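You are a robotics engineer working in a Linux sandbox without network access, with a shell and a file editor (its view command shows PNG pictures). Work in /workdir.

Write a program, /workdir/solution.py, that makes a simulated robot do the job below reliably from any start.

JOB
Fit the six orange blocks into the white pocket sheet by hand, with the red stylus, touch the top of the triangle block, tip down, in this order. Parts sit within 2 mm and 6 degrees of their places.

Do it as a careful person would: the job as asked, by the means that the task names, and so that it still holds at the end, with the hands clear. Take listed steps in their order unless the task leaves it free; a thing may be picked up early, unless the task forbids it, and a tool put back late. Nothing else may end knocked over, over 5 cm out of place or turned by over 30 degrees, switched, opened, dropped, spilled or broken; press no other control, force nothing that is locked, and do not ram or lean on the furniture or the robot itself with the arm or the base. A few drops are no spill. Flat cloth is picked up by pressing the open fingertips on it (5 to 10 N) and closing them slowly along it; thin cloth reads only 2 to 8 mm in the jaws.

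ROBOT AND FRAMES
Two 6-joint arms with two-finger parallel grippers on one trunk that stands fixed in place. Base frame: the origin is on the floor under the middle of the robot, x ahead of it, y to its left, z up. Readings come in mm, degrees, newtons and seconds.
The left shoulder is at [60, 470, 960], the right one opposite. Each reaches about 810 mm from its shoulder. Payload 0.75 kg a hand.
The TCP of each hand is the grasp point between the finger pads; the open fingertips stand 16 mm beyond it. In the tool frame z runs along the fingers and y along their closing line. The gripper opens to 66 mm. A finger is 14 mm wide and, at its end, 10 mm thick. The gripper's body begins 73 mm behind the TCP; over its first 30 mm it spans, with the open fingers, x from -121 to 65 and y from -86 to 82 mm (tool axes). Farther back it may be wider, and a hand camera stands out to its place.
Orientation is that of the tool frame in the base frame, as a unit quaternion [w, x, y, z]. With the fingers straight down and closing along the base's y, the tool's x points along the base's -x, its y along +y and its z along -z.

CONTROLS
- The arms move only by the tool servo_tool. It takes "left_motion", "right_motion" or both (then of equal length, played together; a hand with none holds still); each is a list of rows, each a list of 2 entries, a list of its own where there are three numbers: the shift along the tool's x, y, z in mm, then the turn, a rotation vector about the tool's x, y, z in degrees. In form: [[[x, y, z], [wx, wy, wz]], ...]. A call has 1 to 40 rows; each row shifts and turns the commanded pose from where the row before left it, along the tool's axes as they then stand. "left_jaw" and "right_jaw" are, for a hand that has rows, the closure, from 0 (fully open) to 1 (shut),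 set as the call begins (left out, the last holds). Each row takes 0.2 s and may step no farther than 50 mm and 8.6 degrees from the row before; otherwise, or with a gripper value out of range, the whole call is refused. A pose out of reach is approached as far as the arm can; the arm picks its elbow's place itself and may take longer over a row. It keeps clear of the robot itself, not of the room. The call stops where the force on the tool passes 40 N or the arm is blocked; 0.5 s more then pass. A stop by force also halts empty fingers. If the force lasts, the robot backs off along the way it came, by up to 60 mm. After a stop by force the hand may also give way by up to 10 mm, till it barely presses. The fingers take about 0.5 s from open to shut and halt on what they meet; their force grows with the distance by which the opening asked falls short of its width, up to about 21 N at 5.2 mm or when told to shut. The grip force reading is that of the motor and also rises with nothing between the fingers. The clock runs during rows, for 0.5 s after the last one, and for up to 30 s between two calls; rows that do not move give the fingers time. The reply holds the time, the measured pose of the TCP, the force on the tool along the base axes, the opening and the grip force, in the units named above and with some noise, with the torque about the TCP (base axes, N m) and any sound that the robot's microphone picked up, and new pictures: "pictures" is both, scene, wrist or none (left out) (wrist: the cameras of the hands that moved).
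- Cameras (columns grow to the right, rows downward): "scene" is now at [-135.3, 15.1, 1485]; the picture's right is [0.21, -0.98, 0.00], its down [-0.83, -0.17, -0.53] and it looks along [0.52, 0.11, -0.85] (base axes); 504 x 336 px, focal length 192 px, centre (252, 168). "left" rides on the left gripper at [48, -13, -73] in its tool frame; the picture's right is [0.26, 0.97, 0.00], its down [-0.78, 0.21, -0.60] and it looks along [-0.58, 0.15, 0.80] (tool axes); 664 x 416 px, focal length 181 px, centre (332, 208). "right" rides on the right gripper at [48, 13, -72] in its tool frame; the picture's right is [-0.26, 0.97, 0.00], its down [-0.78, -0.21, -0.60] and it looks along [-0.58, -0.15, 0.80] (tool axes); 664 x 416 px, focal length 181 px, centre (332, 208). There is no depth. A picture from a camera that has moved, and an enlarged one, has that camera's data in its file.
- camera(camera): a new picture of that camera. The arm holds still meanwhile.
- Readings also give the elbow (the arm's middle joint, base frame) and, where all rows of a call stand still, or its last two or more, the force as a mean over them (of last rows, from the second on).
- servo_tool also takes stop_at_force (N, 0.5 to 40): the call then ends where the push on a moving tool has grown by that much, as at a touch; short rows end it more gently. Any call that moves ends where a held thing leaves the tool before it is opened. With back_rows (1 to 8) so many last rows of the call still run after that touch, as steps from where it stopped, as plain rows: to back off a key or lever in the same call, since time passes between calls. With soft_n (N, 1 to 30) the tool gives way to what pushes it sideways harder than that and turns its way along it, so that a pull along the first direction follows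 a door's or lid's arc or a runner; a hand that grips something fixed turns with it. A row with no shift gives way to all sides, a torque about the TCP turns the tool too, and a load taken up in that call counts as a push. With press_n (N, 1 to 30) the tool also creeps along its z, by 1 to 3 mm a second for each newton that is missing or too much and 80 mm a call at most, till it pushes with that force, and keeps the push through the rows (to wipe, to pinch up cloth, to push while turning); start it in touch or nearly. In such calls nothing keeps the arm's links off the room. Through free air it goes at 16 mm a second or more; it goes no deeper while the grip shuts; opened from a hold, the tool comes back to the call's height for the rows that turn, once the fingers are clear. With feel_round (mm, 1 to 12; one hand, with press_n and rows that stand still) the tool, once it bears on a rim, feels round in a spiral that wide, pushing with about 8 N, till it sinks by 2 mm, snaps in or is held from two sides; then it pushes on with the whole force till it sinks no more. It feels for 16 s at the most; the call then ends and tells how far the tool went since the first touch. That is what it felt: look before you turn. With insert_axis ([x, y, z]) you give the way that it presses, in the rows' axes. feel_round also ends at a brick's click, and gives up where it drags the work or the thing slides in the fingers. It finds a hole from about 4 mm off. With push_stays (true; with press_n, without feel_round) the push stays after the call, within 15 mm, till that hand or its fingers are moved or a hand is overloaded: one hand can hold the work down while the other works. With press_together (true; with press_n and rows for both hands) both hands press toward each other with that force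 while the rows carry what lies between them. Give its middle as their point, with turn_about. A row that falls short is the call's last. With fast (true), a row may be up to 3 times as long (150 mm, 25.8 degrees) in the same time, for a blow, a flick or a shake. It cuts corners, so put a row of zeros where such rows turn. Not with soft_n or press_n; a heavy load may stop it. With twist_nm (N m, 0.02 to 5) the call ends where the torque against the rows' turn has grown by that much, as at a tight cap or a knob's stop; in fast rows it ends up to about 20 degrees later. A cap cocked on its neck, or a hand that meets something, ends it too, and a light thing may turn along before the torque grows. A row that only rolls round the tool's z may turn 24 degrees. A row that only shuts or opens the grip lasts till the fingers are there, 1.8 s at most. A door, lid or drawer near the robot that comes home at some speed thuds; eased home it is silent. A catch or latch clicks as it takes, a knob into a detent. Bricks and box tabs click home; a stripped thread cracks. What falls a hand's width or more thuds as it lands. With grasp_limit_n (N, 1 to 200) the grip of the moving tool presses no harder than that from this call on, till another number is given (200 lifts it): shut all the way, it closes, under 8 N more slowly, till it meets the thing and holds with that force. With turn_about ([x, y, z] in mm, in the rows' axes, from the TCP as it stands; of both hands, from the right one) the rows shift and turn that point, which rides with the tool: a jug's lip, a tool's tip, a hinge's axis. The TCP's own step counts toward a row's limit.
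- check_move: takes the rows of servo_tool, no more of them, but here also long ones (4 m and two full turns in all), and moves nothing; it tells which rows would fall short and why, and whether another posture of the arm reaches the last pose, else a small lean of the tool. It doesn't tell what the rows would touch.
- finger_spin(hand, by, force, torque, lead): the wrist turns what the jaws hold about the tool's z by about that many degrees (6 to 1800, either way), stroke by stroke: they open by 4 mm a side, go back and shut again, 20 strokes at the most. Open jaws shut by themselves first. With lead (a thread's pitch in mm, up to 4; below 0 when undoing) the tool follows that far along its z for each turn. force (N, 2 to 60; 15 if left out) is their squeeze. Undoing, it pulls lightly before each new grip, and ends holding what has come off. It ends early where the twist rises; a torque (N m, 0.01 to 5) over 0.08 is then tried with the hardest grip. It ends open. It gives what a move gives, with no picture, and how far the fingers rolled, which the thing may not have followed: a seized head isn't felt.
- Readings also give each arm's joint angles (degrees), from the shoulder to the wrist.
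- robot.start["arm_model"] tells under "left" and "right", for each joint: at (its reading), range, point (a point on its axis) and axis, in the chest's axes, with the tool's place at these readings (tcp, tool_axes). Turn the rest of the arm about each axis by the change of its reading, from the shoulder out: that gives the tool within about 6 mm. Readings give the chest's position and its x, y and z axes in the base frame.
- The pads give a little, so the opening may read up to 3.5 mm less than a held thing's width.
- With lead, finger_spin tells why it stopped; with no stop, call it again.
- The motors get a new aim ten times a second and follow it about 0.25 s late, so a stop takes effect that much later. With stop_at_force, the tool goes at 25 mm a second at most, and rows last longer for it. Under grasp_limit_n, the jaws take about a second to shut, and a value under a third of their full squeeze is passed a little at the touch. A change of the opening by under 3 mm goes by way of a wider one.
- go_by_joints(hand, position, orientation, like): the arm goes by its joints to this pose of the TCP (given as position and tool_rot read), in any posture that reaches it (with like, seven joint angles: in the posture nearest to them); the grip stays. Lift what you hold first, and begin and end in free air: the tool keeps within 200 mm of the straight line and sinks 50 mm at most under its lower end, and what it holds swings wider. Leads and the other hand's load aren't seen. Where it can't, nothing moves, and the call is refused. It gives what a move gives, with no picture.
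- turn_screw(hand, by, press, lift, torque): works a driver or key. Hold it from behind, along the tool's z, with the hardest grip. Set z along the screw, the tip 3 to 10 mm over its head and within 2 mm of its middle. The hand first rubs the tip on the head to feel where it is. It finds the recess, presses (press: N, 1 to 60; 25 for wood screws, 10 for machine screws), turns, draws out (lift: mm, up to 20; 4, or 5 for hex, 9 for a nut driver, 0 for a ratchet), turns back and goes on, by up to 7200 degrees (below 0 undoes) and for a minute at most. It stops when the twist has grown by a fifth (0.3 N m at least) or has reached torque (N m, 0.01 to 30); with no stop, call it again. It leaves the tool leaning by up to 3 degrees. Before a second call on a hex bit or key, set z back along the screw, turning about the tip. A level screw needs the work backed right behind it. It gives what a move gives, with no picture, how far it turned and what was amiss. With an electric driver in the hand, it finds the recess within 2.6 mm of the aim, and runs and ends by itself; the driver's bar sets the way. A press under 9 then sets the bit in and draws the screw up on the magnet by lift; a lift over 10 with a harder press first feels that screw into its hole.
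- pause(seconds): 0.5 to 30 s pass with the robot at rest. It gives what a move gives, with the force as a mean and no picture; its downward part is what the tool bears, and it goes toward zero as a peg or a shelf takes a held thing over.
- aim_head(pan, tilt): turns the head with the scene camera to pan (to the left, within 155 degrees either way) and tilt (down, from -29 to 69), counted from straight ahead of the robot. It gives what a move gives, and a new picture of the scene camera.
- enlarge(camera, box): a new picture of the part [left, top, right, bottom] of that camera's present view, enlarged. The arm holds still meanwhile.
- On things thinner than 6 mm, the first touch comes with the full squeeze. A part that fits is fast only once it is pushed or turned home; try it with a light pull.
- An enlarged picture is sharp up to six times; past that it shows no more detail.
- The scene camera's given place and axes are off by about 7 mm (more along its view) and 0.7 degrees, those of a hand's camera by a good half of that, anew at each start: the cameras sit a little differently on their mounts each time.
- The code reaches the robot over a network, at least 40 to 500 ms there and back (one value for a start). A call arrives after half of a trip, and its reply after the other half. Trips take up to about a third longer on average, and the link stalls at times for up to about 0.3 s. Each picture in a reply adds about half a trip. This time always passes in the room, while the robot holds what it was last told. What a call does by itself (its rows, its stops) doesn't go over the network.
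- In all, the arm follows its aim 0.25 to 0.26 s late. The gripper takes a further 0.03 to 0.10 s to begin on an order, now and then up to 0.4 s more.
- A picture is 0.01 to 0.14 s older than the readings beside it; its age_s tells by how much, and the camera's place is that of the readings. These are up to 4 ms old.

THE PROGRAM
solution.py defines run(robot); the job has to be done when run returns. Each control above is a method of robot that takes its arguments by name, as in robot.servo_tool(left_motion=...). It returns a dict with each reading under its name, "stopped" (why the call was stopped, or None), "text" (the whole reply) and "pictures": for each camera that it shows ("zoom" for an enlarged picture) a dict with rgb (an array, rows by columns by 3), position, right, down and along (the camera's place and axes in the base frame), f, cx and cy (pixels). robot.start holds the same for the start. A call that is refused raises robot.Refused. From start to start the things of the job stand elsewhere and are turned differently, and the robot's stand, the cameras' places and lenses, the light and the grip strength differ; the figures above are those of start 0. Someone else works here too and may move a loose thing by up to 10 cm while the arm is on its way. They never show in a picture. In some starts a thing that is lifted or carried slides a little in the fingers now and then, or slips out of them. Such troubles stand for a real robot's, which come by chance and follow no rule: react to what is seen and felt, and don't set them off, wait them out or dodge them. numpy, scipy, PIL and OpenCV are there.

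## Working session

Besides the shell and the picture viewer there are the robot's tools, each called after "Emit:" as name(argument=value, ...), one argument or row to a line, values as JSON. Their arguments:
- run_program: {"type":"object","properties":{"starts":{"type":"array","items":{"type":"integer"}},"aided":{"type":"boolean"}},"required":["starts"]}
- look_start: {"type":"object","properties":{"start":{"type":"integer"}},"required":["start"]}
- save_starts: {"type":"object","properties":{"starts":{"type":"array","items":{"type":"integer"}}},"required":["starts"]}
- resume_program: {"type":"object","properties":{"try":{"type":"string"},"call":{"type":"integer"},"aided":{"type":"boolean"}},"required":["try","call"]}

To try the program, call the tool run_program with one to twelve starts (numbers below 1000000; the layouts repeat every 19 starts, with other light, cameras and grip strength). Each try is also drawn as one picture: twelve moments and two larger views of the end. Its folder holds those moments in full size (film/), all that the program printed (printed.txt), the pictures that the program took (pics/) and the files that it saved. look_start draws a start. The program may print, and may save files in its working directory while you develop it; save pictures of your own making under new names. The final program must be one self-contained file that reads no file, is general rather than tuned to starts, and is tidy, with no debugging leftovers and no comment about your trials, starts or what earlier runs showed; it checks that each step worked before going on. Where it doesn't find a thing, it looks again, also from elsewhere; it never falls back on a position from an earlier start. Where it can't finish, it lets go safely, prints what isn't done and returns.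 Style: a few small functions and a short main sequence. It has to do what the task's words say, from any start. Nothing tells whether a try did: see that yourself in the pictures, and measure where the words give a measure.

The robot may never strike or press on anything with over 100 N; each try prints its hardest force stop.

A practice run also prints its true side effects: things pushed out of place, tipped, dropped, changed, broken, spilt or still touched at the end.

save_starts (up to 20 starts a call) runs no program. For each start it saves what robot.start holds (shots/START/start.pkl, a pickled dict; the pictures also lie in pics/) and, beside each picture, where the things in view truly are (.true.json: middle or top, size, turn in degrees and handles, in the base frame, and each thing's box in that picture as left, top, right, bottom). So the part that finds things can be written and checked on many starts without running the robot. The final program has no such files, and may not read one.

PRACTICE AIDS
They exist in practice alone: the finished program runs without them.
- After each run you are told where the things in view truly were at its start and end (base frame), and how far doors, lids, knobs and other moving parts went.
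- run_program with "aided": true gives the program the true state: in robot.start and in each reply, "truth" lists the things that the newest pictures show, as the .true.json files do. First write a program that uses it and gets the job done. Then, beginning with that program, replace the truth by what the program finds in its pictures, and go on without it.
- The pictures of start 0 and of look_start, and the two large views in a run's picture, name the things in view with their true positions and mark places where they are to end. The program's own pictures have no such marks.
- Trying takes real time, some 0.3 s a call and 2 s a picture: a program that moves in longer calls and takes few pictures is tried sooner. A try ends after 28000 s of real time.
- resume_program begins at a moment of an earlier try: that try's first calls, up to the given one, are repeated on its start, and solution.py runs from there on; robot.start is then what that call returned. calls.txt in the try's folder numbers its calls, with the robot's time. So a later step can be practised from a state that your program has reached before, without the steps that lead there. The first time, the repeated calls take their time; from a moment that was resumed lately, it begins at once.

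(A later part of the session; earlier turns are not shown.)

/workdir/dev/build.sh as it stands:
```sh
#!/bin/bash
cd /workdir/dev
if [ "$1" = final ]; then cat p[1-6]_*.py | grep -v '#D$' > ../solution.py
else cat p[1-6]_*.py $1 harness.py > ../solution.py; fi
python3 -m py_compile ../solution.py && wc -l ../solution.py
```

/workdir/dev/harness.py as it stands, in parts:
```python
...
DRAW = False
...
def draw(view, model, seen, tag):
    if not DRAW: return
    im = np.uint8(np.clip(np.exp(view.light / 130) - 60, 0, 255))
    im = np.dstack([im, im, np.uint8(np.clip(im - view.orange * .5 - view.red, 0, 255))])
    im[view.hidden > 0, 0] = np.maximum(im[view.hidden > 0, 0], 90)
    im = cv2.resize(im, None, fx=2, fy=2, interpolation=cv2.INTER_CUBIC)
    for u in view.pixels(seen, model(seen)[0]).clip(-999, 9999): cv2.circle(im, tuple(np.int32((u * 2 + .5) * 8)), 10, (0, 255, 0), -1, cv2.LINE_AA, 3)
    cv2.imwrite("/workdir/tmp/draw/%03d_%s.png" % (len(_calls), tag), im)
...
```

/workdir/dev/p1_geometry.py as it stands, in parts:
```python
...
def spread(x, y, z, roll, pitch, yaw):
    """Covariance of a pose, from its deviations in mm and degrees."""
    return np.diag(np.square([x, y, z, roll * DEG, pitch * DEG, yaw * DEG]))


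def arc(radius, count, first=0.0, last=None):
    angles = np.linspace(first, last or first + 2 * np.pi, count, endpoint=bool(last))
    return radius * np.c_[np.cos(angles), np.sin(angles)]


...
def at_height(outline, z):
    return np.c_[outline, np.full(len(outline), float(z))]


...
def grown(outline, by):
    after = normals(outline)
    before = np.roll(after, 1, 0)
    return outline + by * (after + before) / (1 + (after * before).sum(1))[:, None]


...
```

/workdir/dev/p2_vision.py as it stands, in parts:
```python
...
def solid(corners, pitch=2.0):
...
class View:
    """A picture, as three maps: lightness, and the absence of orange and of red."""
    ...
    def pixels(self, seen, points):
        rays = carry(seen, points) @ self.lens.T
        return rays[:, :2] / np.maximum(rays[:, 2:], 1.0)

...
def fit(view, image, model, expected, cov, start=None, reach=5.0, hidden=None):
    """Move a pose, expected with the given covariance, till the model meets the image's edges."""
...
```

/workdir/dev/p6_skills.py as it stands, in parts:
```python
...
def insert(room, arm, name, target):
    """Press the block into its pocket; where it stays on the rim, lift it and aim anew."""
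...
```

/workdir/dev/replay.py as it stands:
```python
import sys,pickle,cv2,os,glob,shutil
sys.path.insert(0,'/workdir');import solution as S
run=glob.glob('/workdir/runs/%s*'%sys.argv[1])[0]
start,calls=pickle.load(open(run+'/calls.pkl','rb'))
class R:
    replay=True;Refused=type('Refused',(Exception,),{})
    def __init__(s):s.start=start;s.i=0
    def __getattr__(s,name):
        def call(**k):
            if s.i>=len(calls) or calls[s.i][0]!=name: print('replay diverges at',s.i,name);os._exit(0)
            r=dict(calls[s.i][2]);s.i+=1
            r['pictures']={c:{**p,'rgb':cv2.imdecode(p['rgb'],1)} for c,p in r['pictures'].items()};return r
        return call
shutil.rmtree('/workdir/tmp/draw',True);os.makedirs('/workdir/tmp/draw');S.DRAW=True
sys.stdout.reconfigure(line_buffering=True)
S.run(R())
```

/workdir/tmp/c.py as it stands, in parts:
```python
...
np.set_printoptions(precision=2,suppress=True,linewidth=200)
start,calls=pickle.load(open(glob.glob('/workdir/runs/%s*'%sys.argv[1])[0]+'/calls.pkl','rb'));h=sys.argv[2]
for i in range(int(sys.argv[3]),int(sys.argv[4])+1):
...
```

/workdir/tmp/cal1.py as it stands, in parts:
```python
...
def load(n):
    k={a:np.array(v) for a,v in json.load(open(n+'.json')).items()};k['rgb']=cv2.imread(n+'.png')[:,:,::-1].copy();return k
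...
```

```bash
cd /workdir && grep -v settle runs/015_start4/printed.txt | cut -c1-150
```

```text
[7] sheet share 0.95
[12]   pentagon 1.00 [372.27 -92.73 760.28] yaw 26.6 lean 1.9 next 0.51
[12]   trapezoid 1.00 [ 364.95 -198.82  760.06] yaw -103.6 lean 0.2 next 0.63
[12]   diamond 0.97 [ 294.71 -135.2   760.37] yaw 174.4 lean 0.4 next 0.49
[12]   semicircle 0.89 [ 227.61 -106.88  755.82] yaw -86.5 lean 4.4 next 0.59
[12]   triangle 0.87 [ 330.37 -308.19  755.89] yaw 88.0 lean 1.6 next 0.54
[12]   square 0.73 [ 427.34 -178.47  755.42] yaw 14.3 lean 4.3 next 0.61
[16]   stylus [np.float64(0.12), np.float64(0.15), np.float64(0.11), np.float64(0.01), np.float64(0.15), np.float64(0.25), np.float64(0.72)] [ 464.97 
[16] survey: sheet [353.82 104.57 768.33] -89.8789715889907 seated [] loose ['diamond', 'pentagon', 'semicircle', 'square', 'trapezoid', 'triangle']
[19]   calib left share 0.81 n 93 [-0. -0. -0.] [-0.  0.  0.]
[20]   calib left share 0.92 n 448 [-2.72 12.06  7.61] [-3.03  3.08  3.8 ]
[22]   calib left share 0.82 n 93 [-0.05  0.04  0.07] [-0.06 -0.02 -0.04]
[23]   calib left share 0.93 n 359 [-0.84  0.66 -1.27] [ 0.2   0.01 -0.01]
[24] errors [ 0.86 -0.42 -0.08 -4.45  0.25 -0.95] [ 0.75 16.35  2.9  -1.65  1.36 -0.56] [ 0.44 -0.01  0.2 ]
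[27]   calib right share 0.79 n 89 [-0. -0. -0.] [ 0. -0.  0.]
[28]   calib right share 0.91 n 419 [ 0.2  11.17  2.87] [-1.96 -2.97  2.37]
[30]   calib right share 0.94 n 106 [-0.02 -0.01  0.1 ] [-0.06  0.04  0.05]
[31]   calib right share 0.94 n 356 [-0.81  0.22  0.03] [ 0.13  0.11 -0.  ]
[32] errors [ 0.69  0.12 -0.11 -3.02  0.48 -1.45] [-2.54 13.61  3.49 -5.08 -0.92  6.27] [-0.3  -0.28  0.5 ]
[34] sheet share 0.93
[39]   pentagon 1.00 [372.25 -92.71 760.31] yaw 26.6 lean 1.9 next 0.51
[39]   trapezoid 1.00 [ 364.92 -198.87  760.06] yaw -103.7 lean 0.1 next 0.63
[39]   diamond 0.97 [ 294.76 -135.23  760.3 ] yaw 174.4 lean 0.4 next 0.51
[39]   semicircle 0.89 [ 227.6  -106.97  755.8 ] yaw -86.6 lean 4.4 next 0.59
[39]   triangle 0.88 [ 330.4  -308.15  755.87] yaw 88.0 lean 1.6 next 0.53
[39]   square 0.75 [ 427.44 -178.6   755.35] yaw 14.1 lean 4.6 next 0.59
[43]   stylus [np.float64(0.12), np.float64(0.15), np.float64(0.11), np.float64(0.01), np.float64(0.12), np.float64(0.25), np.float64(0.73)] [ 464.93 
[43] survey: sheet [353.82 104.57 768.33] -89.8789715889907 seated [] loose ['diamond', 'pentagon', 'semicircle', 'square', 'trapezoid', 'triangle']
[43] PLAN pentagon right cost 0.2 tilt 0 [317.96  34.49 762.33]
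[46]   calib right share 0.68 n 59 [ 1.57 -0.06  1.33] [-0.18 -0.16  0.08]
[47]   see pentagon 0.96 [-0.07  0.06 -0.64] [ 0.01 -0.17 -0.72]
[49]   see pentagon 0.96 [ 0.17  0.05 -0.05] [ 0.1  -0.14  0.06]
[51]   sunk [-1.22 -0.2  -0.06]
[52]   gripped gap 36.7 of 38.0 [-1.32 -0.2  -0.06]
[53]   held pentagon 0.98 n 53 gap 36.7 [-0.04  0.28  0.37 -0.27 -0.26 -0.14]
[56]   calib right share 0.91 n 317 [ 0.07 -0.12 -1.24] [0.01 0.17 0.01]
[57]   held pentagon 1.00 n 54 gap 36.7 [ 0.12  0.05 -0.29 -0.78 -0.81 -0.35]
[59]   calib right share 0.94 n 311 [-0.12  0.04  0.26] [-0.    0.04 -0.  ]
[60]   held pentagon 1.00 n 54 gap 36.7 [-0.06  0.13  0.05  1.28  1.28  0.47]
[62]   pressed [ 0.42  1.1  -0.92 -0.07 -0.29 -0.21]
[67] sheet share 0.94
[67]   sits? pentagon share 0.86 [0.87 0.41 1.14]
[72]   trapezoid 1.00 [ 364.92 -198.9   760.09] yaw -103.7 lean 0.2 next 0.63
[72]   diamond 0.97 [ 294.72 -135.19  760.31] yaw 174.4 lean 0.4 next 0.51
[72]   semicircle 0.89 [ 227.61 -106.9   755.81] yaw -86.5 lean 4.5 next 0.59
[72]   triangle 0.87 [ 330.38 -308.17  755.91] yaw 88.0 lean 1.7 next 0.53
[72]   square 0.80 [ 427.48 -178.58  755.32] yaw 14.3 lean 4.3 next 0.59
[76]   stylus [np.float64(0.11), np.float64(0.15), np.float64(0.12), np.float64(0.09), np.float64(0.15), np.float64(0.25), np.float64(0.71)] [ 464.85 
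[76] survey: sheet [353.82 104.57 768.33] -89.8789715889907 seated ['pentagon'] loose ['diamond', 'semicircle', 'square', 'trapezoid', 'triangle']
[76] PLAN semicircle right cost 2.2 tilt 8 [389.96  34.64 762.33]
[79]   calib right share 0.83 n 192 [ 0.84  1.15 -0.55] [ 0.05 -0.03 -0.03]
[80]   see semicircle 0.99 [-0.53  2.08 -2.2 ] [-0.3   0.28 -1.01]
[82]   see semicircle 0.99 [-0.19 -0.39  0.29] [0.18 0.36 0.08]
[84]   sunk [ 0.51 -0.53  0.74]
[85]   gripped gap 20.7 of 22.0 [0.85 0.09 0.83]
[86]   held semicircle 0.98 n 46 gap 20.7 [-1.52  1.07 -0.37 -0.19  0.57 -0.47]
[90]   calib right share 0.83 n 163 [-0.57  0.1   0.55] [ 0.01 -0.11  0.09]
[91]   held semicircle 0.93 n 42 gap 20.7 [ 0.39 -0.09  0.24 -0.15  0.08  0.37]
[93]   calib right share 0.83 n 128 [-0.03 -0.14  0.18] [ 0.   -0.03 -0.03]
[94]   held semicircle 1.00 n 45 gap 20.7 [ 0.36 -0.17  0.4  -0.6  -0.76  0.  ]
[96]   pressed [-0.36 -0.38 -0.64  0.15 -0.02  0.27]
[101] sheet share 0.93
[101]   sits? semicircle share 0.91 [0.46 0.78 1.07]
[101]   sits? pentagon share 0.84 [0.81 0.39 1.13]
[105]   trapezoid 1.00 [ 358.5  -197.9   760.11] yaw -103.3 lean 0.2 next 0.43
[105]   diamond 0.97 [ 290.04 -134.58  760.41] yaw 174.3 lean 0.2 next 0.51
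[105]   triangle 0.87 [ 330.44 -308.2   755.88] yaw 87.9 lean 1.7 next 0.53
[105]   square 0.83 [ 427.47 -178.59  755.29] yaw 13.9 lean 4.8 next 0.62
[109]   stylus [np.float64(0.15), np.float64(0.15), np.float64(0.11), np.float64(0.01), np.float64(0.15), np.float64(0.25), np.float64(0.73)] [ 464.94
[109] survey: sheet [353.82 104.57 768.33] -89.8789715889907 seated ['pentagon', 'semicircle'] loose ['diamond', 'square', 'trapezoid', 'triangle']
[109] PLAN trapezoid right cost 2.3 tilt 8 [317.82 104.49 762.33]
[112]   calib right share 0.87 n 136 [-1.18  1.75 -0.26] [-0.24  0.27 -0.  ]
[113]   see trapezoid 0.95 [-0.3   2.31 -1.18] [-0.13 -0.    0.14]
[115]   see trapezoid 0.96 [-0.15  0.04 -0.33] [-0.43 -0.66  0.2 ]
[117]   sunk [-0.27  0.93 -0.49]
[118]   gripped gap 39.3 of 40.9 [ 0.23 -0.76 -0.33]
[119]   held trapezoid 0.98 n 53 gap 39.3 [ 0.82 -0.28  0.29 -0.49  0.2  -0.68]
[123]   calib right share 0.98 n 259 [ 1.52 -1.98  0.24] [-0.14  0.02 -0.12]
[124]   held trapezoid 1.00 n 54 gap 39.3 [ 0.08 -0.07 -0.6   0.95  0.12 -0.  ]
[126]   calib right share 0.98 n 241 [-0.11 -0.03  0.02] [-0.    0.01  0.  ]
[127]   held trapezoid 1.00 n 53 gap 39.3 [-0.02  0.05  0.06 -0.06 -0.35 -0.  ]
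[129]   pressed [-0.62 -0.64 -0.55  0.18 -0.08  0.22]
[135] sheet share 0.94
[135]   sits? trapezoid share 0.80 [0.52 0.79 0.94]
[135]   sits? semicircle share 0.94 [0.53 0.94 1.11]
[135]   sits? pentagon share 0.86 [0.78 0.39 1.09]
[139]   diamond 0.96 [ 290.1  -134.62  760.36] yaw 174.3 lean 0.5 next 0.43
[139]   square 0.89 [ 427.49 -178.67  755.28] yaw 13.8 lean 5.1 next 0.58
[139]   triangle 0.88 [ 330.44 -308.16  755.85] yaw 88.0 lean 1.7 next 0.54
[143]   stylus [np.float64(0.12), np.float64(0.16), np.float64(0.11), np.float64(0.01), np.float64(0.11), np.float64(0.24), np.float64(0.73)] [ 464.93
[143] survey: sheet [353.82 104.57 768.33] -89.8789715889907 seated ['pentagon', 'semicircle', 'trapezoid'] loose ['diamond', 'square', 'triangle']
[143] PLAN triangle right cost 5.2 tilt 24 [389.82 104.64 762.33]
[146]   calib right share 0.60 n 314 [0. 0. 0.] [-0. -0.  0.]
[147]   see triangle 0.00 [ 13.11 -21.82   0.  ] [ -0.   0. -12.]
[147] TROUBLE the triangle block is not where it was seen
[152] sheet share 0.93
[152]   sits? trapezoid share 0.81 [0.55 0.82 0.98]
[152]   sits? semicircle share 0.92 [0.59 0.93 1.25]
[152]   sits? pentagon share 0.81 [0.81 0.39 1.09]
[156]   diamond 0.97 [ 290.04 -134.57  760.43] yaw 174.3 lean 0.4 next 0.45
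[156]   square 0.90 [ 427.57 -178.76  755.24] yaw 13.8 lean 5.0 next 0.58
[156]   triangle 0.86 [ 286.33 -394.19  755.74] yaw 84.2 lean 2.8 next 0.51
[160]   stylus [np.float64(0.12), np.float64(0.14), np.float64(0.11), np.float64(0.09), np.float64(0.12), np.float64(0.25), np.float64(0.73)] [ 464.87
[160] survey: sheet [353.82 104.57 768.33] -89.8789715889907 seated ['pentagon', 'semicircle', 'trapezoid'] loose ['diamond', 'square', 'triangle']
[160] PLAN triangle right cost 5.2 tilt 24 [389.82 104.64 762.33]
[163]   calib right share 0.81 n 405 [0.28 2.77 1.01] [-0.44 -0.21 -0.32]
[164]   see triangle 1.00 [ 0.5   3.73 -1.1 ] [ 0.32 -0.3   2.08]
[166]   see triangle 0.96 [-0.03 -0.07 -0.15] [ 0.22 -0.04  0.08]
[168]   sunk [-0.15 -0.18 -0.62]
[169]   gripped gap 33.7 of 35.3 [-0.44 -0.53 -0.72]
[170]   held triangle 1.00 n 54 gap 33.7 [ 0.48  0.22  0.3  -0.3   0.12  0.29]
[174]   calib right share 0.41 n 110 [0. 0. 0.] [ 0.  0. -0.]
[175]   held triangle 0.94 n 50 gap 33.7 [-0.37  0.01 -0.03  0.05  0.43  0.03]
[177]   calib right share 0.44 n 110 [0. 0. 0.] [-0. -0.  0.]
[178]   held triangle 0.98 n 52 gap 33.7 [-0.15  0.    0.11 -0.16 -0.01 -0.08]
[182] TROUBLE the sheet is not where it was seen
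[187] sheet share 0.93
[187]   sits? trapezoid share 0.80 [0.51 0.75 1.03]
[187]   sits? semicircle share 0.89 [0.54 0.81 1.19]
[187]   sits? pentagon share 0.87 [0.83 0.37 1.06]
[187]   sits? triangle share 1.00 [0.35 0.47 1.35]
[190]   diamond 0.97 [ 289.99 -134.56  760.48] yaw -5.7 lean 0.4 next 0.31
[190]   square 0.85 [ 427.46 -178.62  755.3 ] yaw 13.8 lean 5.1 next 0.58
[194]   stylus [np.float64(0.11), np.float64(0.15), np.float64(0.11), np.float64(0.09), np.float64(0.12), np.float64(0.25), np.float64(0.73)] [ 464.88
[194] survey: sheet [353.82 104.57 768.33] -89.8789715889907 seated ['pentagon', 'semicircle', 'trapezoid', 'triangle'] loose ['diamond', 'square']
[194] PLAN diamond right cost 4.9 tilt 0 [275.89  69.4  768.33]
[197]   calib right share 0.20 n 20 [0. 0. 0.] [0. 0. 0.]
[198]   see diamond 0.99 [-2.41  5.92  0.82] [ 1.09 -0.44 -0.06]
[200]   see diamond 0.82 [-0.16  0.32 -0.27] [-0.26 -0.03 -0.14]
[202]   sunk [-0.78  0.32 -0.14]
[203]   gripped gap 25.3 of 26.3 [-1.82 -0.63 -0.54]
[204]   held diamond 0.88 n 45 gap 25.3 [-0.98 -0.45  0.33 -0.6   0.39 -0.66]
[207]   calib right share 0.20 n 60 [0. 0. 0.] [-0.  0. -0.]
[208]   held diamond 1.00 n 42 gap 25.3 [ 0.3   0.24 -0.69  0.85 -0.61 -0.1 ]
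[210]   set down [-0.7  -0.5   1.6  -0.04  0.13 -0.04]
[215] sheet share 0.93
[215]   sits? trapezoid share 0.83 [0.49 0.75 0.87]
[215]   sits? semicircle share 0.91 [0.48 0.89 1.07]
[215]   sits? pentagon share 0.81 [0.9  0.39 1.09]
[215]   sits? triangle share 1.00 [0.35 0.45 1.36]
[219]   diamond 1.00 [280.53  61.83 767.88] yaw 49.2 lean 4.3 next 0
[219]   square 0.88 [ 427.54 -178.7   755.27] yaw 13.8 lean 4.8 next 0.59
[223]   stylus [np.float64(0.11), np.float64(0.15), np.float64(0.11), np.float64(0.09), np.float64(0.12), np.float64(0.25), np.float64(0.71)] [ 464.86
[223] survey: sheet [353.82 104.57 768.33] -89.8789715889907 seated ['pentagon', 'semicircle', 'trapezoid', 'triangle'] loose ['diamond', 'square']
[223] PLAN diamond left cost 2.4 tilt 0 [389.67 174.64 762.33]
[226]   calib left share 0.90 n 168 [ 2.45  0.87 -0.19] [0.08 0.16 0.21]
[227]   see diamond 1.00 [-0.36  0.56 -1.19] [-0.85  0.07  0.99]
[229]   see diamond 0.99 [-0.16 -0.44  0.13] [ 0.31  0.14 -0.01]
[231]   sunk [ 0.51  1.39 -1.03]
[232]   gripped gap 25.2 of 26.3 [ 0.25  1.14 -1.28]
[233]   held diamond 0.95 n 42 gap 25.2 [ 0.71 -0.11  0.43 -0.36  0.34  0.06]
[237]   calib left share 0.86 n 155 [ 0.   -1.38  1.28] [-0.24  0.05 -0.15]
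[238]   held diamond 0.95 n 42 gap 25.2 [-0.53  0.04 -3.92 -1.07  2.35 -0.17]
[240]   calib left share 0.92 n 155 [ 0.15  0.25 -0.17] [-0.04 -0.   -0.01]
[241]   held diamond 1.00 n 44 gap 25.2 [-0.02  0.07  0.07  0.13  0.19 -0.12]
[243]   pressed [-0.71  0.67 -0.55  0.22  0.19 -0.13]
[248] sheet share 0.92
[248]   sits? diamond share 1.00 [0.11 1.12 1.02]
[248]   sits? trapezoid share 0.81 [0.44 0.69 0.97]
[248]   sits? semicircle share 0.88 [0.54 0.89 1.2 ]
[248]   sits? pentagon share 0.84 [0.85 0.4  1.07]
[248]   sits? triangle share 1.00 [0.36 0.45 1.35]
[251]   square 0.85 [ 427.45 -178.62  755.32] yaw 13.8 lean 5.1 next 0
[255]   stylus [np.float64(0.12), np.float64(0.15), np.float64(0.11), np.float64(0.02), np.float64(0.15), np.float64(0.25), np.float64(0.71)] [ 464.87
[255] survey: sheet [353.82 104.57 768.33] -89.8789715889907 seated ['diamond', 'pentagon', 'semicircle', 'trapezoid', 'triangle'] loose ['square']
[255] PLAN square right cost 5.2 tilt 8 [275.89  69.4  768.33]
[258]   calib right share 0.22 n 13 [0. 0. 0.] [ 0. -0.  0.]
[259]   see square 0.99 [-1.18  6.65  0.45] [ 0.57 -1.18  2.34]
[261]   see square 0.87 [0.09 0.16 0.08] [1.11 0.61 0.39]
[263]   sunk [-2.28 -0.91 -2.03]
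[264]   gripped gap 33.0 of 34.0 [-1.56 -1.16 -2.01]
[265]   held square 0.92 n 54 gap 33.0 [ 0.08 -1.04  0.86 -0.56  2.18 -0.16]
[268]   calib right share 0.13 n 32 [0. 0. 0.] [-0.  0. -0.]
[269]   held square 0.85 n 41 gap 33.2 [ 0.41  0.1  -4.26  0.21 -1.87  0.08]
[272]   set down [ 1.45  0.18  1.89 -0.1  -0.46  0.3 ]
[277] sheet share 0.93
[277]   sits? diamond share 0.97 [0.17 0.97 1.14]
[277]   sits? trapezoid share 0.73 [0.55 0.7  1.18]
[277]   sits? semicircle share 0.95 [0.14 0.63 1.33]
[277]   sits? pentagon share 0.81 [1.25 0.46 1.71]
[277]   sits? triangle share 1.00 [0.21 0.33 1.37]
[280]   square 0.87 [282.99  62.04 767.27] yaw 50.7 lean 2.7 next 0
[284]   stylus [np.float64(0.11), np.float64(0.15), np.float64(0.11), np.float64(0.01), np.float64(0.15), np.float64(0.25), np.float64(0.72)] [ 464.92
[284] survey: sheet [353.82 104.57 768.33] -89.8789715889907 seated ['diamond', 'pentagon', 'semicircle', 'trapezoid', 'triangle'] loose ['square']
[284] PLAN square left cost 0.2 tilt 0 [317.67 174.49 762.33]
[287]   calib left share 0.96 n 327 [-1.28  2.6  -1.27] [ 0.32  0.01 -0.54]
[288]   see square 0.96 [-2.23  2.58 -0.07] [ 0.16 -0.05 -0.64]
[290]   see square 0.89 [-0.3  -0.3   0.05] [-0.14 -0.09  0.04]
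[292]   sunk [ 0.78 -0.2   0.62]
[293]   gripped gap 32.7 of 34.0 [ 0.95 -0.99  0.14]
[294]   held square 0.98 n 47 gap 32.7 [ 0.07 -0.61  0.13 -0.56 -0.08  0.03]
[298]   calib left share 0.94 n 260 [ 1.17 -0.09  1.86] [-0.19 -0.16 -0.01]
[299]   held square 0.96 n 53 gap 32.7 [ 0.02  0.03 -0.04 -0.04 -0.34  0.1 ]
[301]   calib left share 0.96 n 261 [-0.31  0.24 -0.04] [ 0.01  0.02 -0.  ]
[302]   held square 1.00 n 60 gap 32.7 [-0.03  0.14  0.11  0.7   0.3  -0.02]
[307]   pressed [ 0.55  0.35 -0.36 -0.08 -0.14 -0.15]
[312] sheet share 0.92
[312]   sits? square share 0.78 [0.91 0.81 1.18]
[312]   sits? diamond share 0.96 [0.19 1.01 1.1 ]
[312]   sits? trapezoid share 0.77 [0.68 0.67 1.08]
[312]   sits? semicircle share 0.95 [0.36 0.88 1.49]
[312]   sits? pentagon share 0.80 [1.12 0.48 1.71]
[312]   sits? triangle share 1.00 [0.18 0.4  1.3 ]
[318]   stylus [np.float64(0.11), np.float64(0.15), np.float64(0.11), np.float64(0.09), np.float64(0.15), np.float64(0.25), np.float64(0.72)] [ 464.91
[318] survey: sheet [353.82 104.57 768.33] -89.8789715889907 seated ['diamond', 'pentagon', 'semicircle', 'square', 'trapezoid', 'triangle'] loose []
[318] PLAN stylus right cost 1.8 tilt 36 [-1.83 -0.39 80.53]
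[322]   calib right share 0.00 n 0 [0. 0. 0.] [-0. -0.  0.]
[323]   see stylus 0.86 [ 1.92  9.19 -1.09] [ 0.88 -0.5  -0.  ]
[325]   see stylus 0.89 [ 0.73 -0.43  0.54] [-0.01 -0.56  0.  ]
[327]   sunk [-0.64 -0.43  0.9 ]
[328]   gripped gap 11.8 of 13.0 [-0.63 -0.59  0.63]
[330]   held stylus 0.77 n 66 gap 11.8 [ 4.58 -0.07  1.65  0.76 -4.74 -0.2 ]
[332]   calib right share 0.45 n 85 [0. 0. 0.] [0. 0. 0.]
[333]   held stylus 0.86 n 63 gap 11.8 [-1.44 -0.31  0.   -0.45  1.77 -0.38]
[336]   calib right share 0.44 n 83 [0. 0. 0.] [ 0. -0. -0.]
[337]   held stylus 0.92 n 61 gap 11.8 [-1.09 -0.15 -0.07 -0.19  1.74  0.04]
[339]   touch [ 0.88  2.04  1.34  0.02 -0.39  0.44]
[343]   calib right share 0.00 n 0 [0. 0. 0.] [ 0. -0.  0.]
[344]   held stylus 0.79 n 69 gap 11.9 [ 2.71  0.21  0.33  0.68 -4.62 -0.12]
[346]   calib right share 0.84 n 47 [-0.08  0.07 -1.34] [ 0.12  0.19 -0.27]
[347]   held stylus 0.82 n 71 gap 11.9 [ 0.02  0.09 -0.11 -0.03  0.31 -0.14]
[351]   put back [ 0.03  0.18  0.99 -0.15 -0.24 -0.02]
real time 770 s, calls 354, pictures 192
```

```bash
cd /workdir && cat tmp/m.py; time python3 dev/replay.py 015_start4 > tmp/r4.txt; tail -3 tmp/r4.txt; ls tmp/draw | tr '\n' ' ' | cut -c1-1500
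```

```text
import sys,cv2,numpy as np,glob
# montage: m.py cols width files...
cols,w=int(sys.argv[1]),int(sys.argv[2]);ims=[]
for f in sys.argv[3:]:
    f=f if '/' in f else sorted(glob.glob('/workdir/tmp/draw/%s*'%f))[-1]
    im=cv2.imread(f);im=cv2.resize(im,(w,int(w*.63)),interpolation=cv2.INTER_AREA);cv2.putText(im,f.split('/')[-1][:14],(4,14),0,.45,(0,255,255),1);ims.append(im)
while len(ims)%cols:ims.append(ims[0]*0)
cv2.imwrite('/workdir/tmp/a.png',np.vstack([np.hstack(ims[i:i+cols]) for i in range(0,len(ims),cols)]))
[349]    settle 0.88 0.48 [-0.03 -0.06  0.07 -0.31 -0.05  0.5 ]
[351]   put back [ 0.03  0.18  0.99 -0.15 -0.24 -0.02]
real time 99 s, calls 354, pictures 192
013_sty.png 014_sty.png 015_sty.png 016_sty.png 019_cal.png 020_cal.png 022_cal.png 023_cal.png 027_cal.png 028_cal.png 030_cal.png 031_cal.png 040_sty.png 041_sty.png 042_sty.png 043_sty.png 046_cal.png 047_blk.png 049_blk.png 053_held.png 056_cal.png 057_held.png 059_cal.png 060_held.png 073_sty.png 074_sty.png 075_sty.png 076_sty.png 079_cal.png 080_blk.png 082_blk.png 086_held.png 090_cal.png 091_held.png 093_cal.png 094_held.png 106_sty.png 107_sty.png 108_sty.png 109_sty.png 112_cal.png 113_blk.png 115_blk.png 119_held.png 123_cal.png 124_held.png 126_cal.png 127_held.png 140_sty.png 141_sty.png 142_sty.png 143_sty.png 146_cal.png 147_blk.png 157_sty.png 158_sty.png 159_sty.png 160_sty.png 163_cal.png 164_blk.png 166_blk.png 170_held.png 174_cal.png 175_held.png 177_cal.png 178_held.png 191_sty.png 192_sty.png 193_sty.png 194_sty.png 197_cal.png 198_blk.png 200_blk.png 204_held.png 207_cal.png 208_held.png 220_sty.png 221_sty.png 222_sty.png 223_sty.png 226_cal.png 227_blk.png 229_blk.png 233_held.png 237_cal.png 238_held.png 240_cal.png 241_held.png 252_sty.png 253_sty.png 254_sty.png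 255_sty.png 258_cal.png 259_blk.png 261_blk.png 265_held.png 268_cal.png 269_held.png 281_sty.png 282_sty.png 283_sty.png 284_sty.png 287_cal.png 288_blk.png 290_blk.png 294_held.png 298_cal.png 299_held.png 301_cal.png 302_held.png 315_sty.png 316_sty.png 317_sty.png 318_sty.png 322_cal.png 323_sty.png 325_sty.png 330_held.png 332_cal.png 333_held.png 336_cal.png 337_held.png 343_cal.png
real	1m41.181s
user	1m33.594s
sys	0m2.015s
```

```bash
cd /workdir && python3 tmp/m.py 3 620 123 146 163 174 207 332
```

```text
(no output)
```

View /workdir/tmp/a.png

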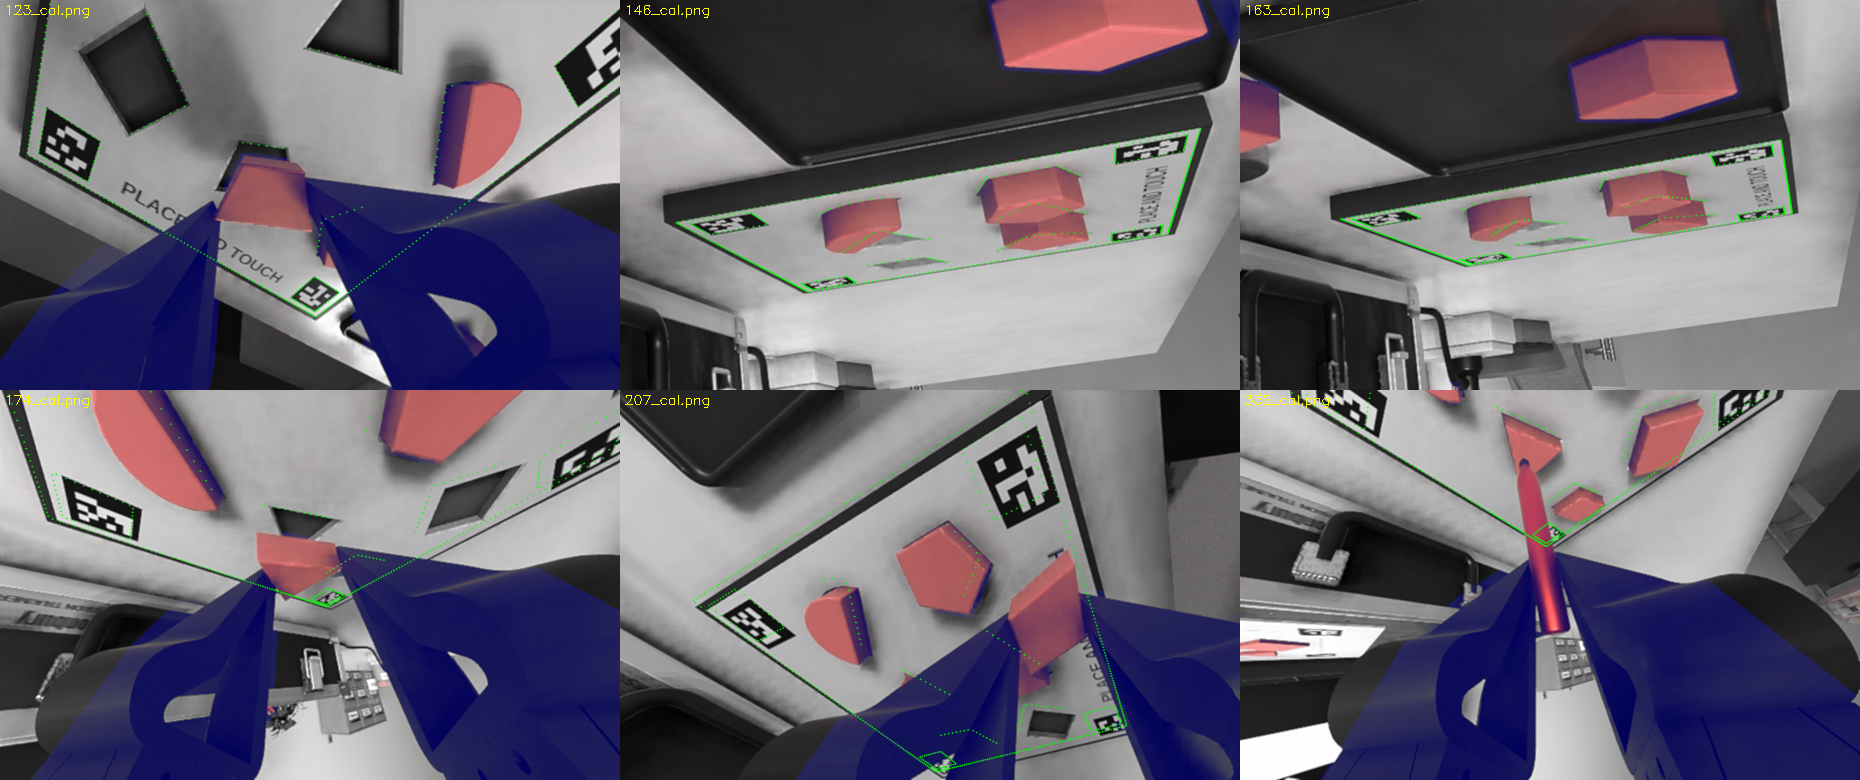

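```bash
cd /workdir && cat > tmp/g.py <<'E'
import sys,pickle,cv2,glob,numpy as np
# g.py RUN cols width calls...  -> raw pictures montage
run=glob.glob('/workdir/runs/%s*'%sys.argv[1])[0];start,calls=pickle.load(open(run+'/calls.pkl','rb'))
cols,w=int(sys.argv[2]),int(sys.argv[3]);ims=[]
for n in sys.argv[4:]:
    p=list(calls[int(n)-1][2]['pictures'].values())[0];im=cv2.imdecode(p['rgb'],1)[...,::-1]
    im=np.ascontiguousarray(cv2.resize(im,(w,int(w*.63)),interpolation=cv2.INTER_CUBIC));cv2.putText(im,n,(4,14),0,.5,(0,255,255),1);ims.append(im)
while len(ims)%cols:ims.append(ims[0]*0)
cv2.imwrite('/workdir/tmp/a.png',np.vstack([np.hstack(ims[i:i+cols]) for i in range(0,len(ims),cols)]))
E
python3 tmp/g.py 015_start4 3 620 318 323 325 330 337 347; cat shots/0/pics/*scene*.true.json | python3 -c "
import json,sys
d=json.load(sys.stdin)
for t in (d if isinstance(d,list) else d.get('things',d)): 
    if 'styl' in str(t) or 'stand' in str(t): print(t)"
```

```text
{'name': 'red stylus', 'centre': [547.0, 34.0, 808.0], 'size': [13.0, 13.0, 100.0], 'yaw': -83.0, 'tilt': 0, 'foot_top_z': [758.0, 858.0], 'box': [278, 117, 282, 128]}
{'name': 'stylus stand', 'centre': [547.0, 34.0, 772.0], 'size': [48.0, 48.0, 45.0], 'yaw': -83.0, 'tilt': 0, 'foot_top_z': [750.0, 795.0], 'box': [273, 126, 283, 137]}
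```

View /workdir/tmp/a.png

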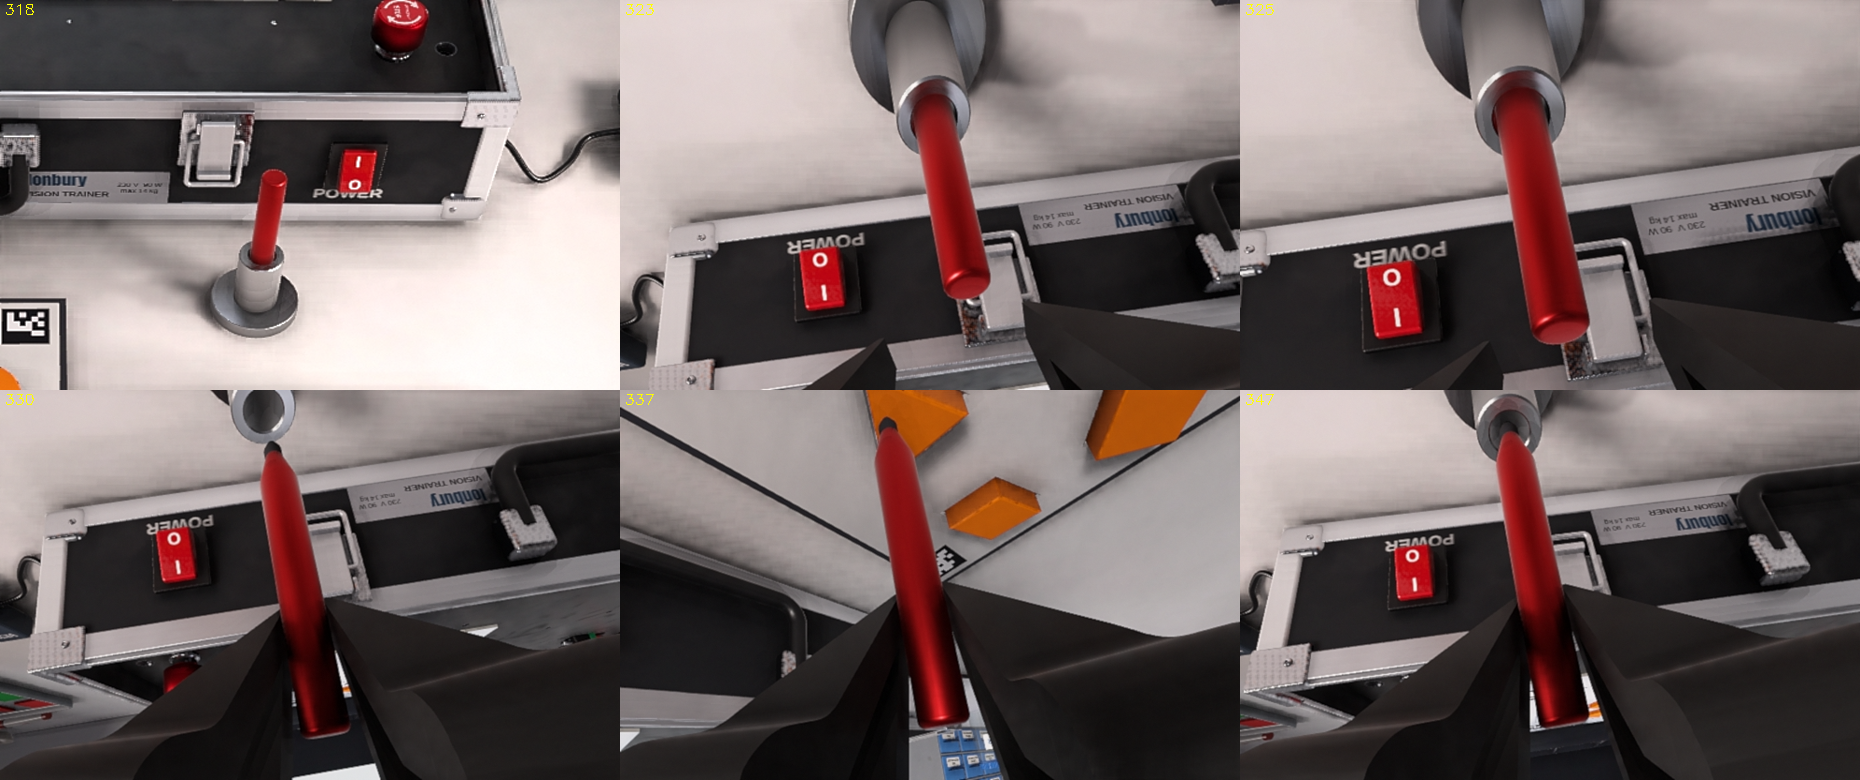

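```bash
cd /workdir && python3 - <<'E'
import re
s=open('dev/harness.py').read()
s=s.replace("""    if not DRAW: return
""","""    if not DRAW: return
    _pk.dump((len(_calls), seen, view.pose, view.hidden), open("/workdir/tmp/draw/%03d_%s.pkl" % (len(_calls), tag), "wb"))
""")
open('dev/harness.py','w').write(s)
s=open('tmp/m.py').read().replace("draw/%s*'","draw/%s*png'");open('tmp/m.py','w').write(s)
E
dev/build.sh; python3 dev/replay.py 015_start4 > tmp/r4.txt; cp -r tmp/draw tmp/draw4
```

```text
1196 ../solution.py
```

```bash
cd /workdir && cat > tmp/s1.py <<'E'
import sys,pickle,cv2,glob,numpy as np
sys.path.insert(0,'/workdir');from solution import *
start,calls=pickle.load(open('/workdir/runs/015_start4/calls.pkl','rb'))
def getview(n):
    p=dict(list(calls[n-1][2]['pictures'].values())[0]);p['rgb']=cv2.imdecode(p['rgb'],1);return View(p),p['rgb']
ims=[]
for n,tag in ((337,'held'),(330,'held'),(325,'sty'),(318,'sty')):
    v,rgb=getview(n);_,seen,pose,hid=pickle.load(open('/workdir/tmp/draw4/%03d_%s.pkl'%(n,tag),'rb'));v.hidden=hid
    ring=arc(6.5,32)
    def model(seen):
        p,w=solid(np.vstack([at_height(ring,22 if tag=='held' else 37),at_height(ring,98.5),at_height(grown(ring,-1.5),100)]),1.5)(seen);k=p[:,2]>(24 if tag=='held' else 39);return p[k],w[k]
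    for _ in range(2):
        r=fit(v,v.red,model,seen,spread(3,3,3,5,5,.01) if tag=='held' else spread(3,3,3,.3,.3,.01),reach=8);seen=r.seen
    print(n,r.share,r.count)
    # rectify into the plane through the axis that faces the camera
    eye=inv(seen)[:3,3];side=np.cross([0,0,1],eye);side/=norm(side)
    ys,zs=np.meshgrid(np.arange(-30,30,1/7),np.arange(105,-15,-1/7))
    px=v.pixels(seen,(ys[...,None]*side+zs[...,None]*[0,0,1]).reshape(-1,3)).reshape(*ys.shape,2).astype(np.float32)
    im=np.ascontiguousarray(cv2.remap(rgb,px[...,0],px[...,1],cv2.INTER_CUBIC)[...,::-1])
    for z in range(-10,101,10):
        cv2.putText(im,str(z),(0,int((105-z)*7)+4),0,.4,(255,0,0),1)
        for y in range(-25,26,5):cv2.circle(im,(int((y+30)*7),int((105-z)*7)),1,(0,255,0),-1)
    print('eye',eye)
    ims.append(im)
cv2.imwrite('/workdir/tmp/a.png',np.hstack(ims))
E
python3 tmp/s1.py
```

```text
337 0.9452054794520548 69
eye [-80.56 -10.13 105.04]
330 0.8571428571428571 60
eye [-76.36  -8.82 110.1 ]
325 0.98989898989899 98
eye [-78.34  -8.51 142.77]
318 0.6979166666666666 67
eye [-596.96  101.63  726.59]
```

View /workdir/tmp/a.png

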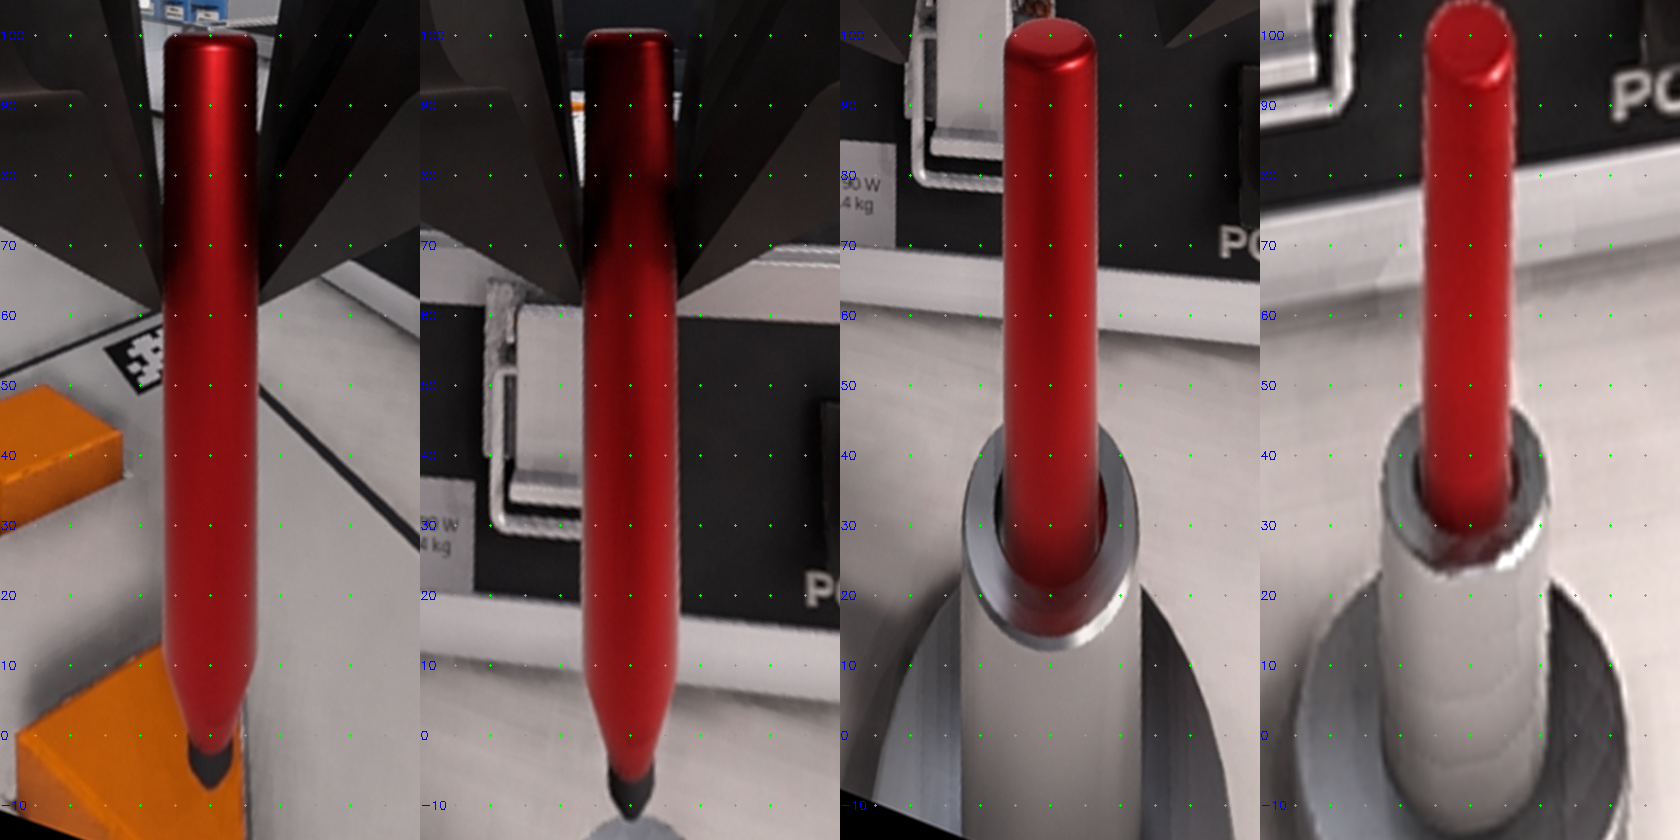

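View /workdir/runs/015_start0/film.png

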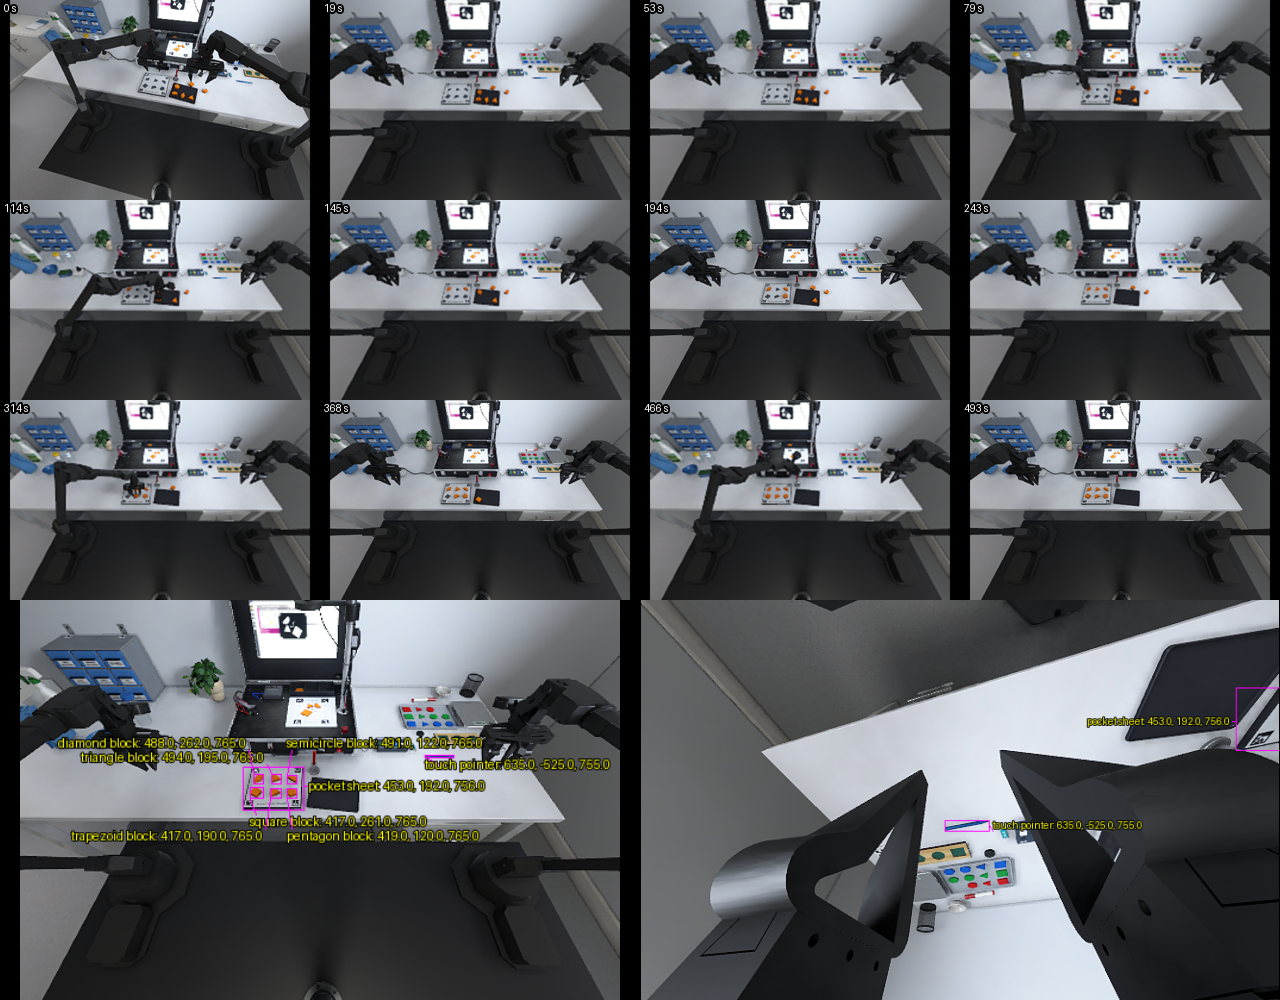

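```bash
cd /workdir && ls runs/015_start0/film; cat tmp/c.py | head -20; python3 tmp/c.py 015_start0 left 284 290 | cut -c1-220;  python3 tmp/c.py 015_start0 left 252 259 | cut -c1-220; python3 tmp/c.py 015_start4 right 337 342 | cut -c1-220
```

```text
00_0s.png
01_19s.png
02_53s.png
03_79s.png
04_114s.png
05_145s.png
06_194s.png
07_243s.png
08_314s.png
09_368s.png
10_466s.png
11_493s.png
import sys,pickle,glob,numpy as np
np.set_printoptions(precision=2,suppress=True,linewidth=200)
start,calls=pickle.load(open(glob.glob('/workdir/runs/%s*'%sys.argv[1])[0]+'/calls.pkl','rb'));h=sys.argv[2]
for i in range(int(sys.argv[3]),int(sys.argv[4])+1):
    n,k,r=calls[i-1]
    if h+'_position' in r: print(i,n,len(k.get(h+'_motion',[])),r['time_s'],r[h+'_position'],'F',r[h+'_wrist_force'],'gap',r[h+'_finger_gap'],r[h+'_grip_force'],r.get('sound',''),r['stopped'] or '')
285 servo_tool 8 457.0 [487.1, 184.1, 858.8] F [0.3, -0.2, 1.1] gap 12.0 20.9  
286 servo_tool 5 458.9 [488.2, 184.5, 851.3] F [-0.6, -0.1, 4.8] gap 12.0 20.6  
287 servo_tool 3 460.3 [489.3, 184.4, 851.3] F [-1.1, 0.3, 7.1] gap 12.0 21.0  
288 pause 0 462.6 [489.5, 184.2, 851.2] F [-0.9, 0.8, 7.5] gap 12.0 21.6  
289 servo_tool 2 463.8 [489.7, 185.5, 885.8] F [0.2, -0.3, -2.6] gap 12.0 20.8  
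290 servo_tool 8 466.3 [542.1, 29.7, 890.6] F [-4.4, 2.9, -0.6] gap 12.0 20.8  
252 servo_tool 8 402.8 [421.3, 264.0, 785.1] F [0.2, -0.5, 1.2] gap 32.9 20.9  
253 servo_tool 8 405.2 [417.3, 265.8, 785.3] F [-1.7, 0.3, 0.0] gap 32.9 21.3  
254 servo_tool 8 407.6 [422.1, 262.7, 786.4] F [0.1, -0.4, 1.7] gap 32.9 20.7  
255 servo_tool 8 410.0 [421.7, 261.8, 787.0] F [-0.2, -0.9, 0.8] gap 32.9 21.0  
256 servo_tool 6 412.0 [421.1, 263.2, 777.4] F [-1.2, 0.5, 5.1] gap 32.9 20.7  
257 servo_tool 4 413.6 [421.2, 263.8, 777.6] F [-0.5, 1.2, 3.5] gap 43.8 0.0  
258 servo_tool 4 415.2 [422.7, 263.3, 810.2] F [-0.3, -0.7, -2.1] gap 43.8 0.1  
259 servo_tool 11 418.2 [309.1, 480.8, 1026.2] F [0.2, -0.1, -1.5] gap 43.8 0.1  
338 servo_tool 7 425.4 [395.1, 83.5, 859.6] F [1.0, 0.6, 0.7] gap 11.8 33.2  
339 servo_tool 5 427.1 [395.5, 84.8, 857.0] F [-2.2, -2.6, 6.0] gap 11.8 33.2  
340 pause 0 429.2 [395.6, 84.9, 857.0] F [-1.4, -2.8, 5.1] gap 11.8 33.1  
341 servo_tool 1 430.1 [394.6, 85.6, 869.1] F [0.3, 0.5, -2.7] gap 11.8 33.1  
342 servo_tool 9 432.6 [467.3, -125.8, 894.1] F [3.3, 2.8, -1.3] gap 11.9 33.0  
```

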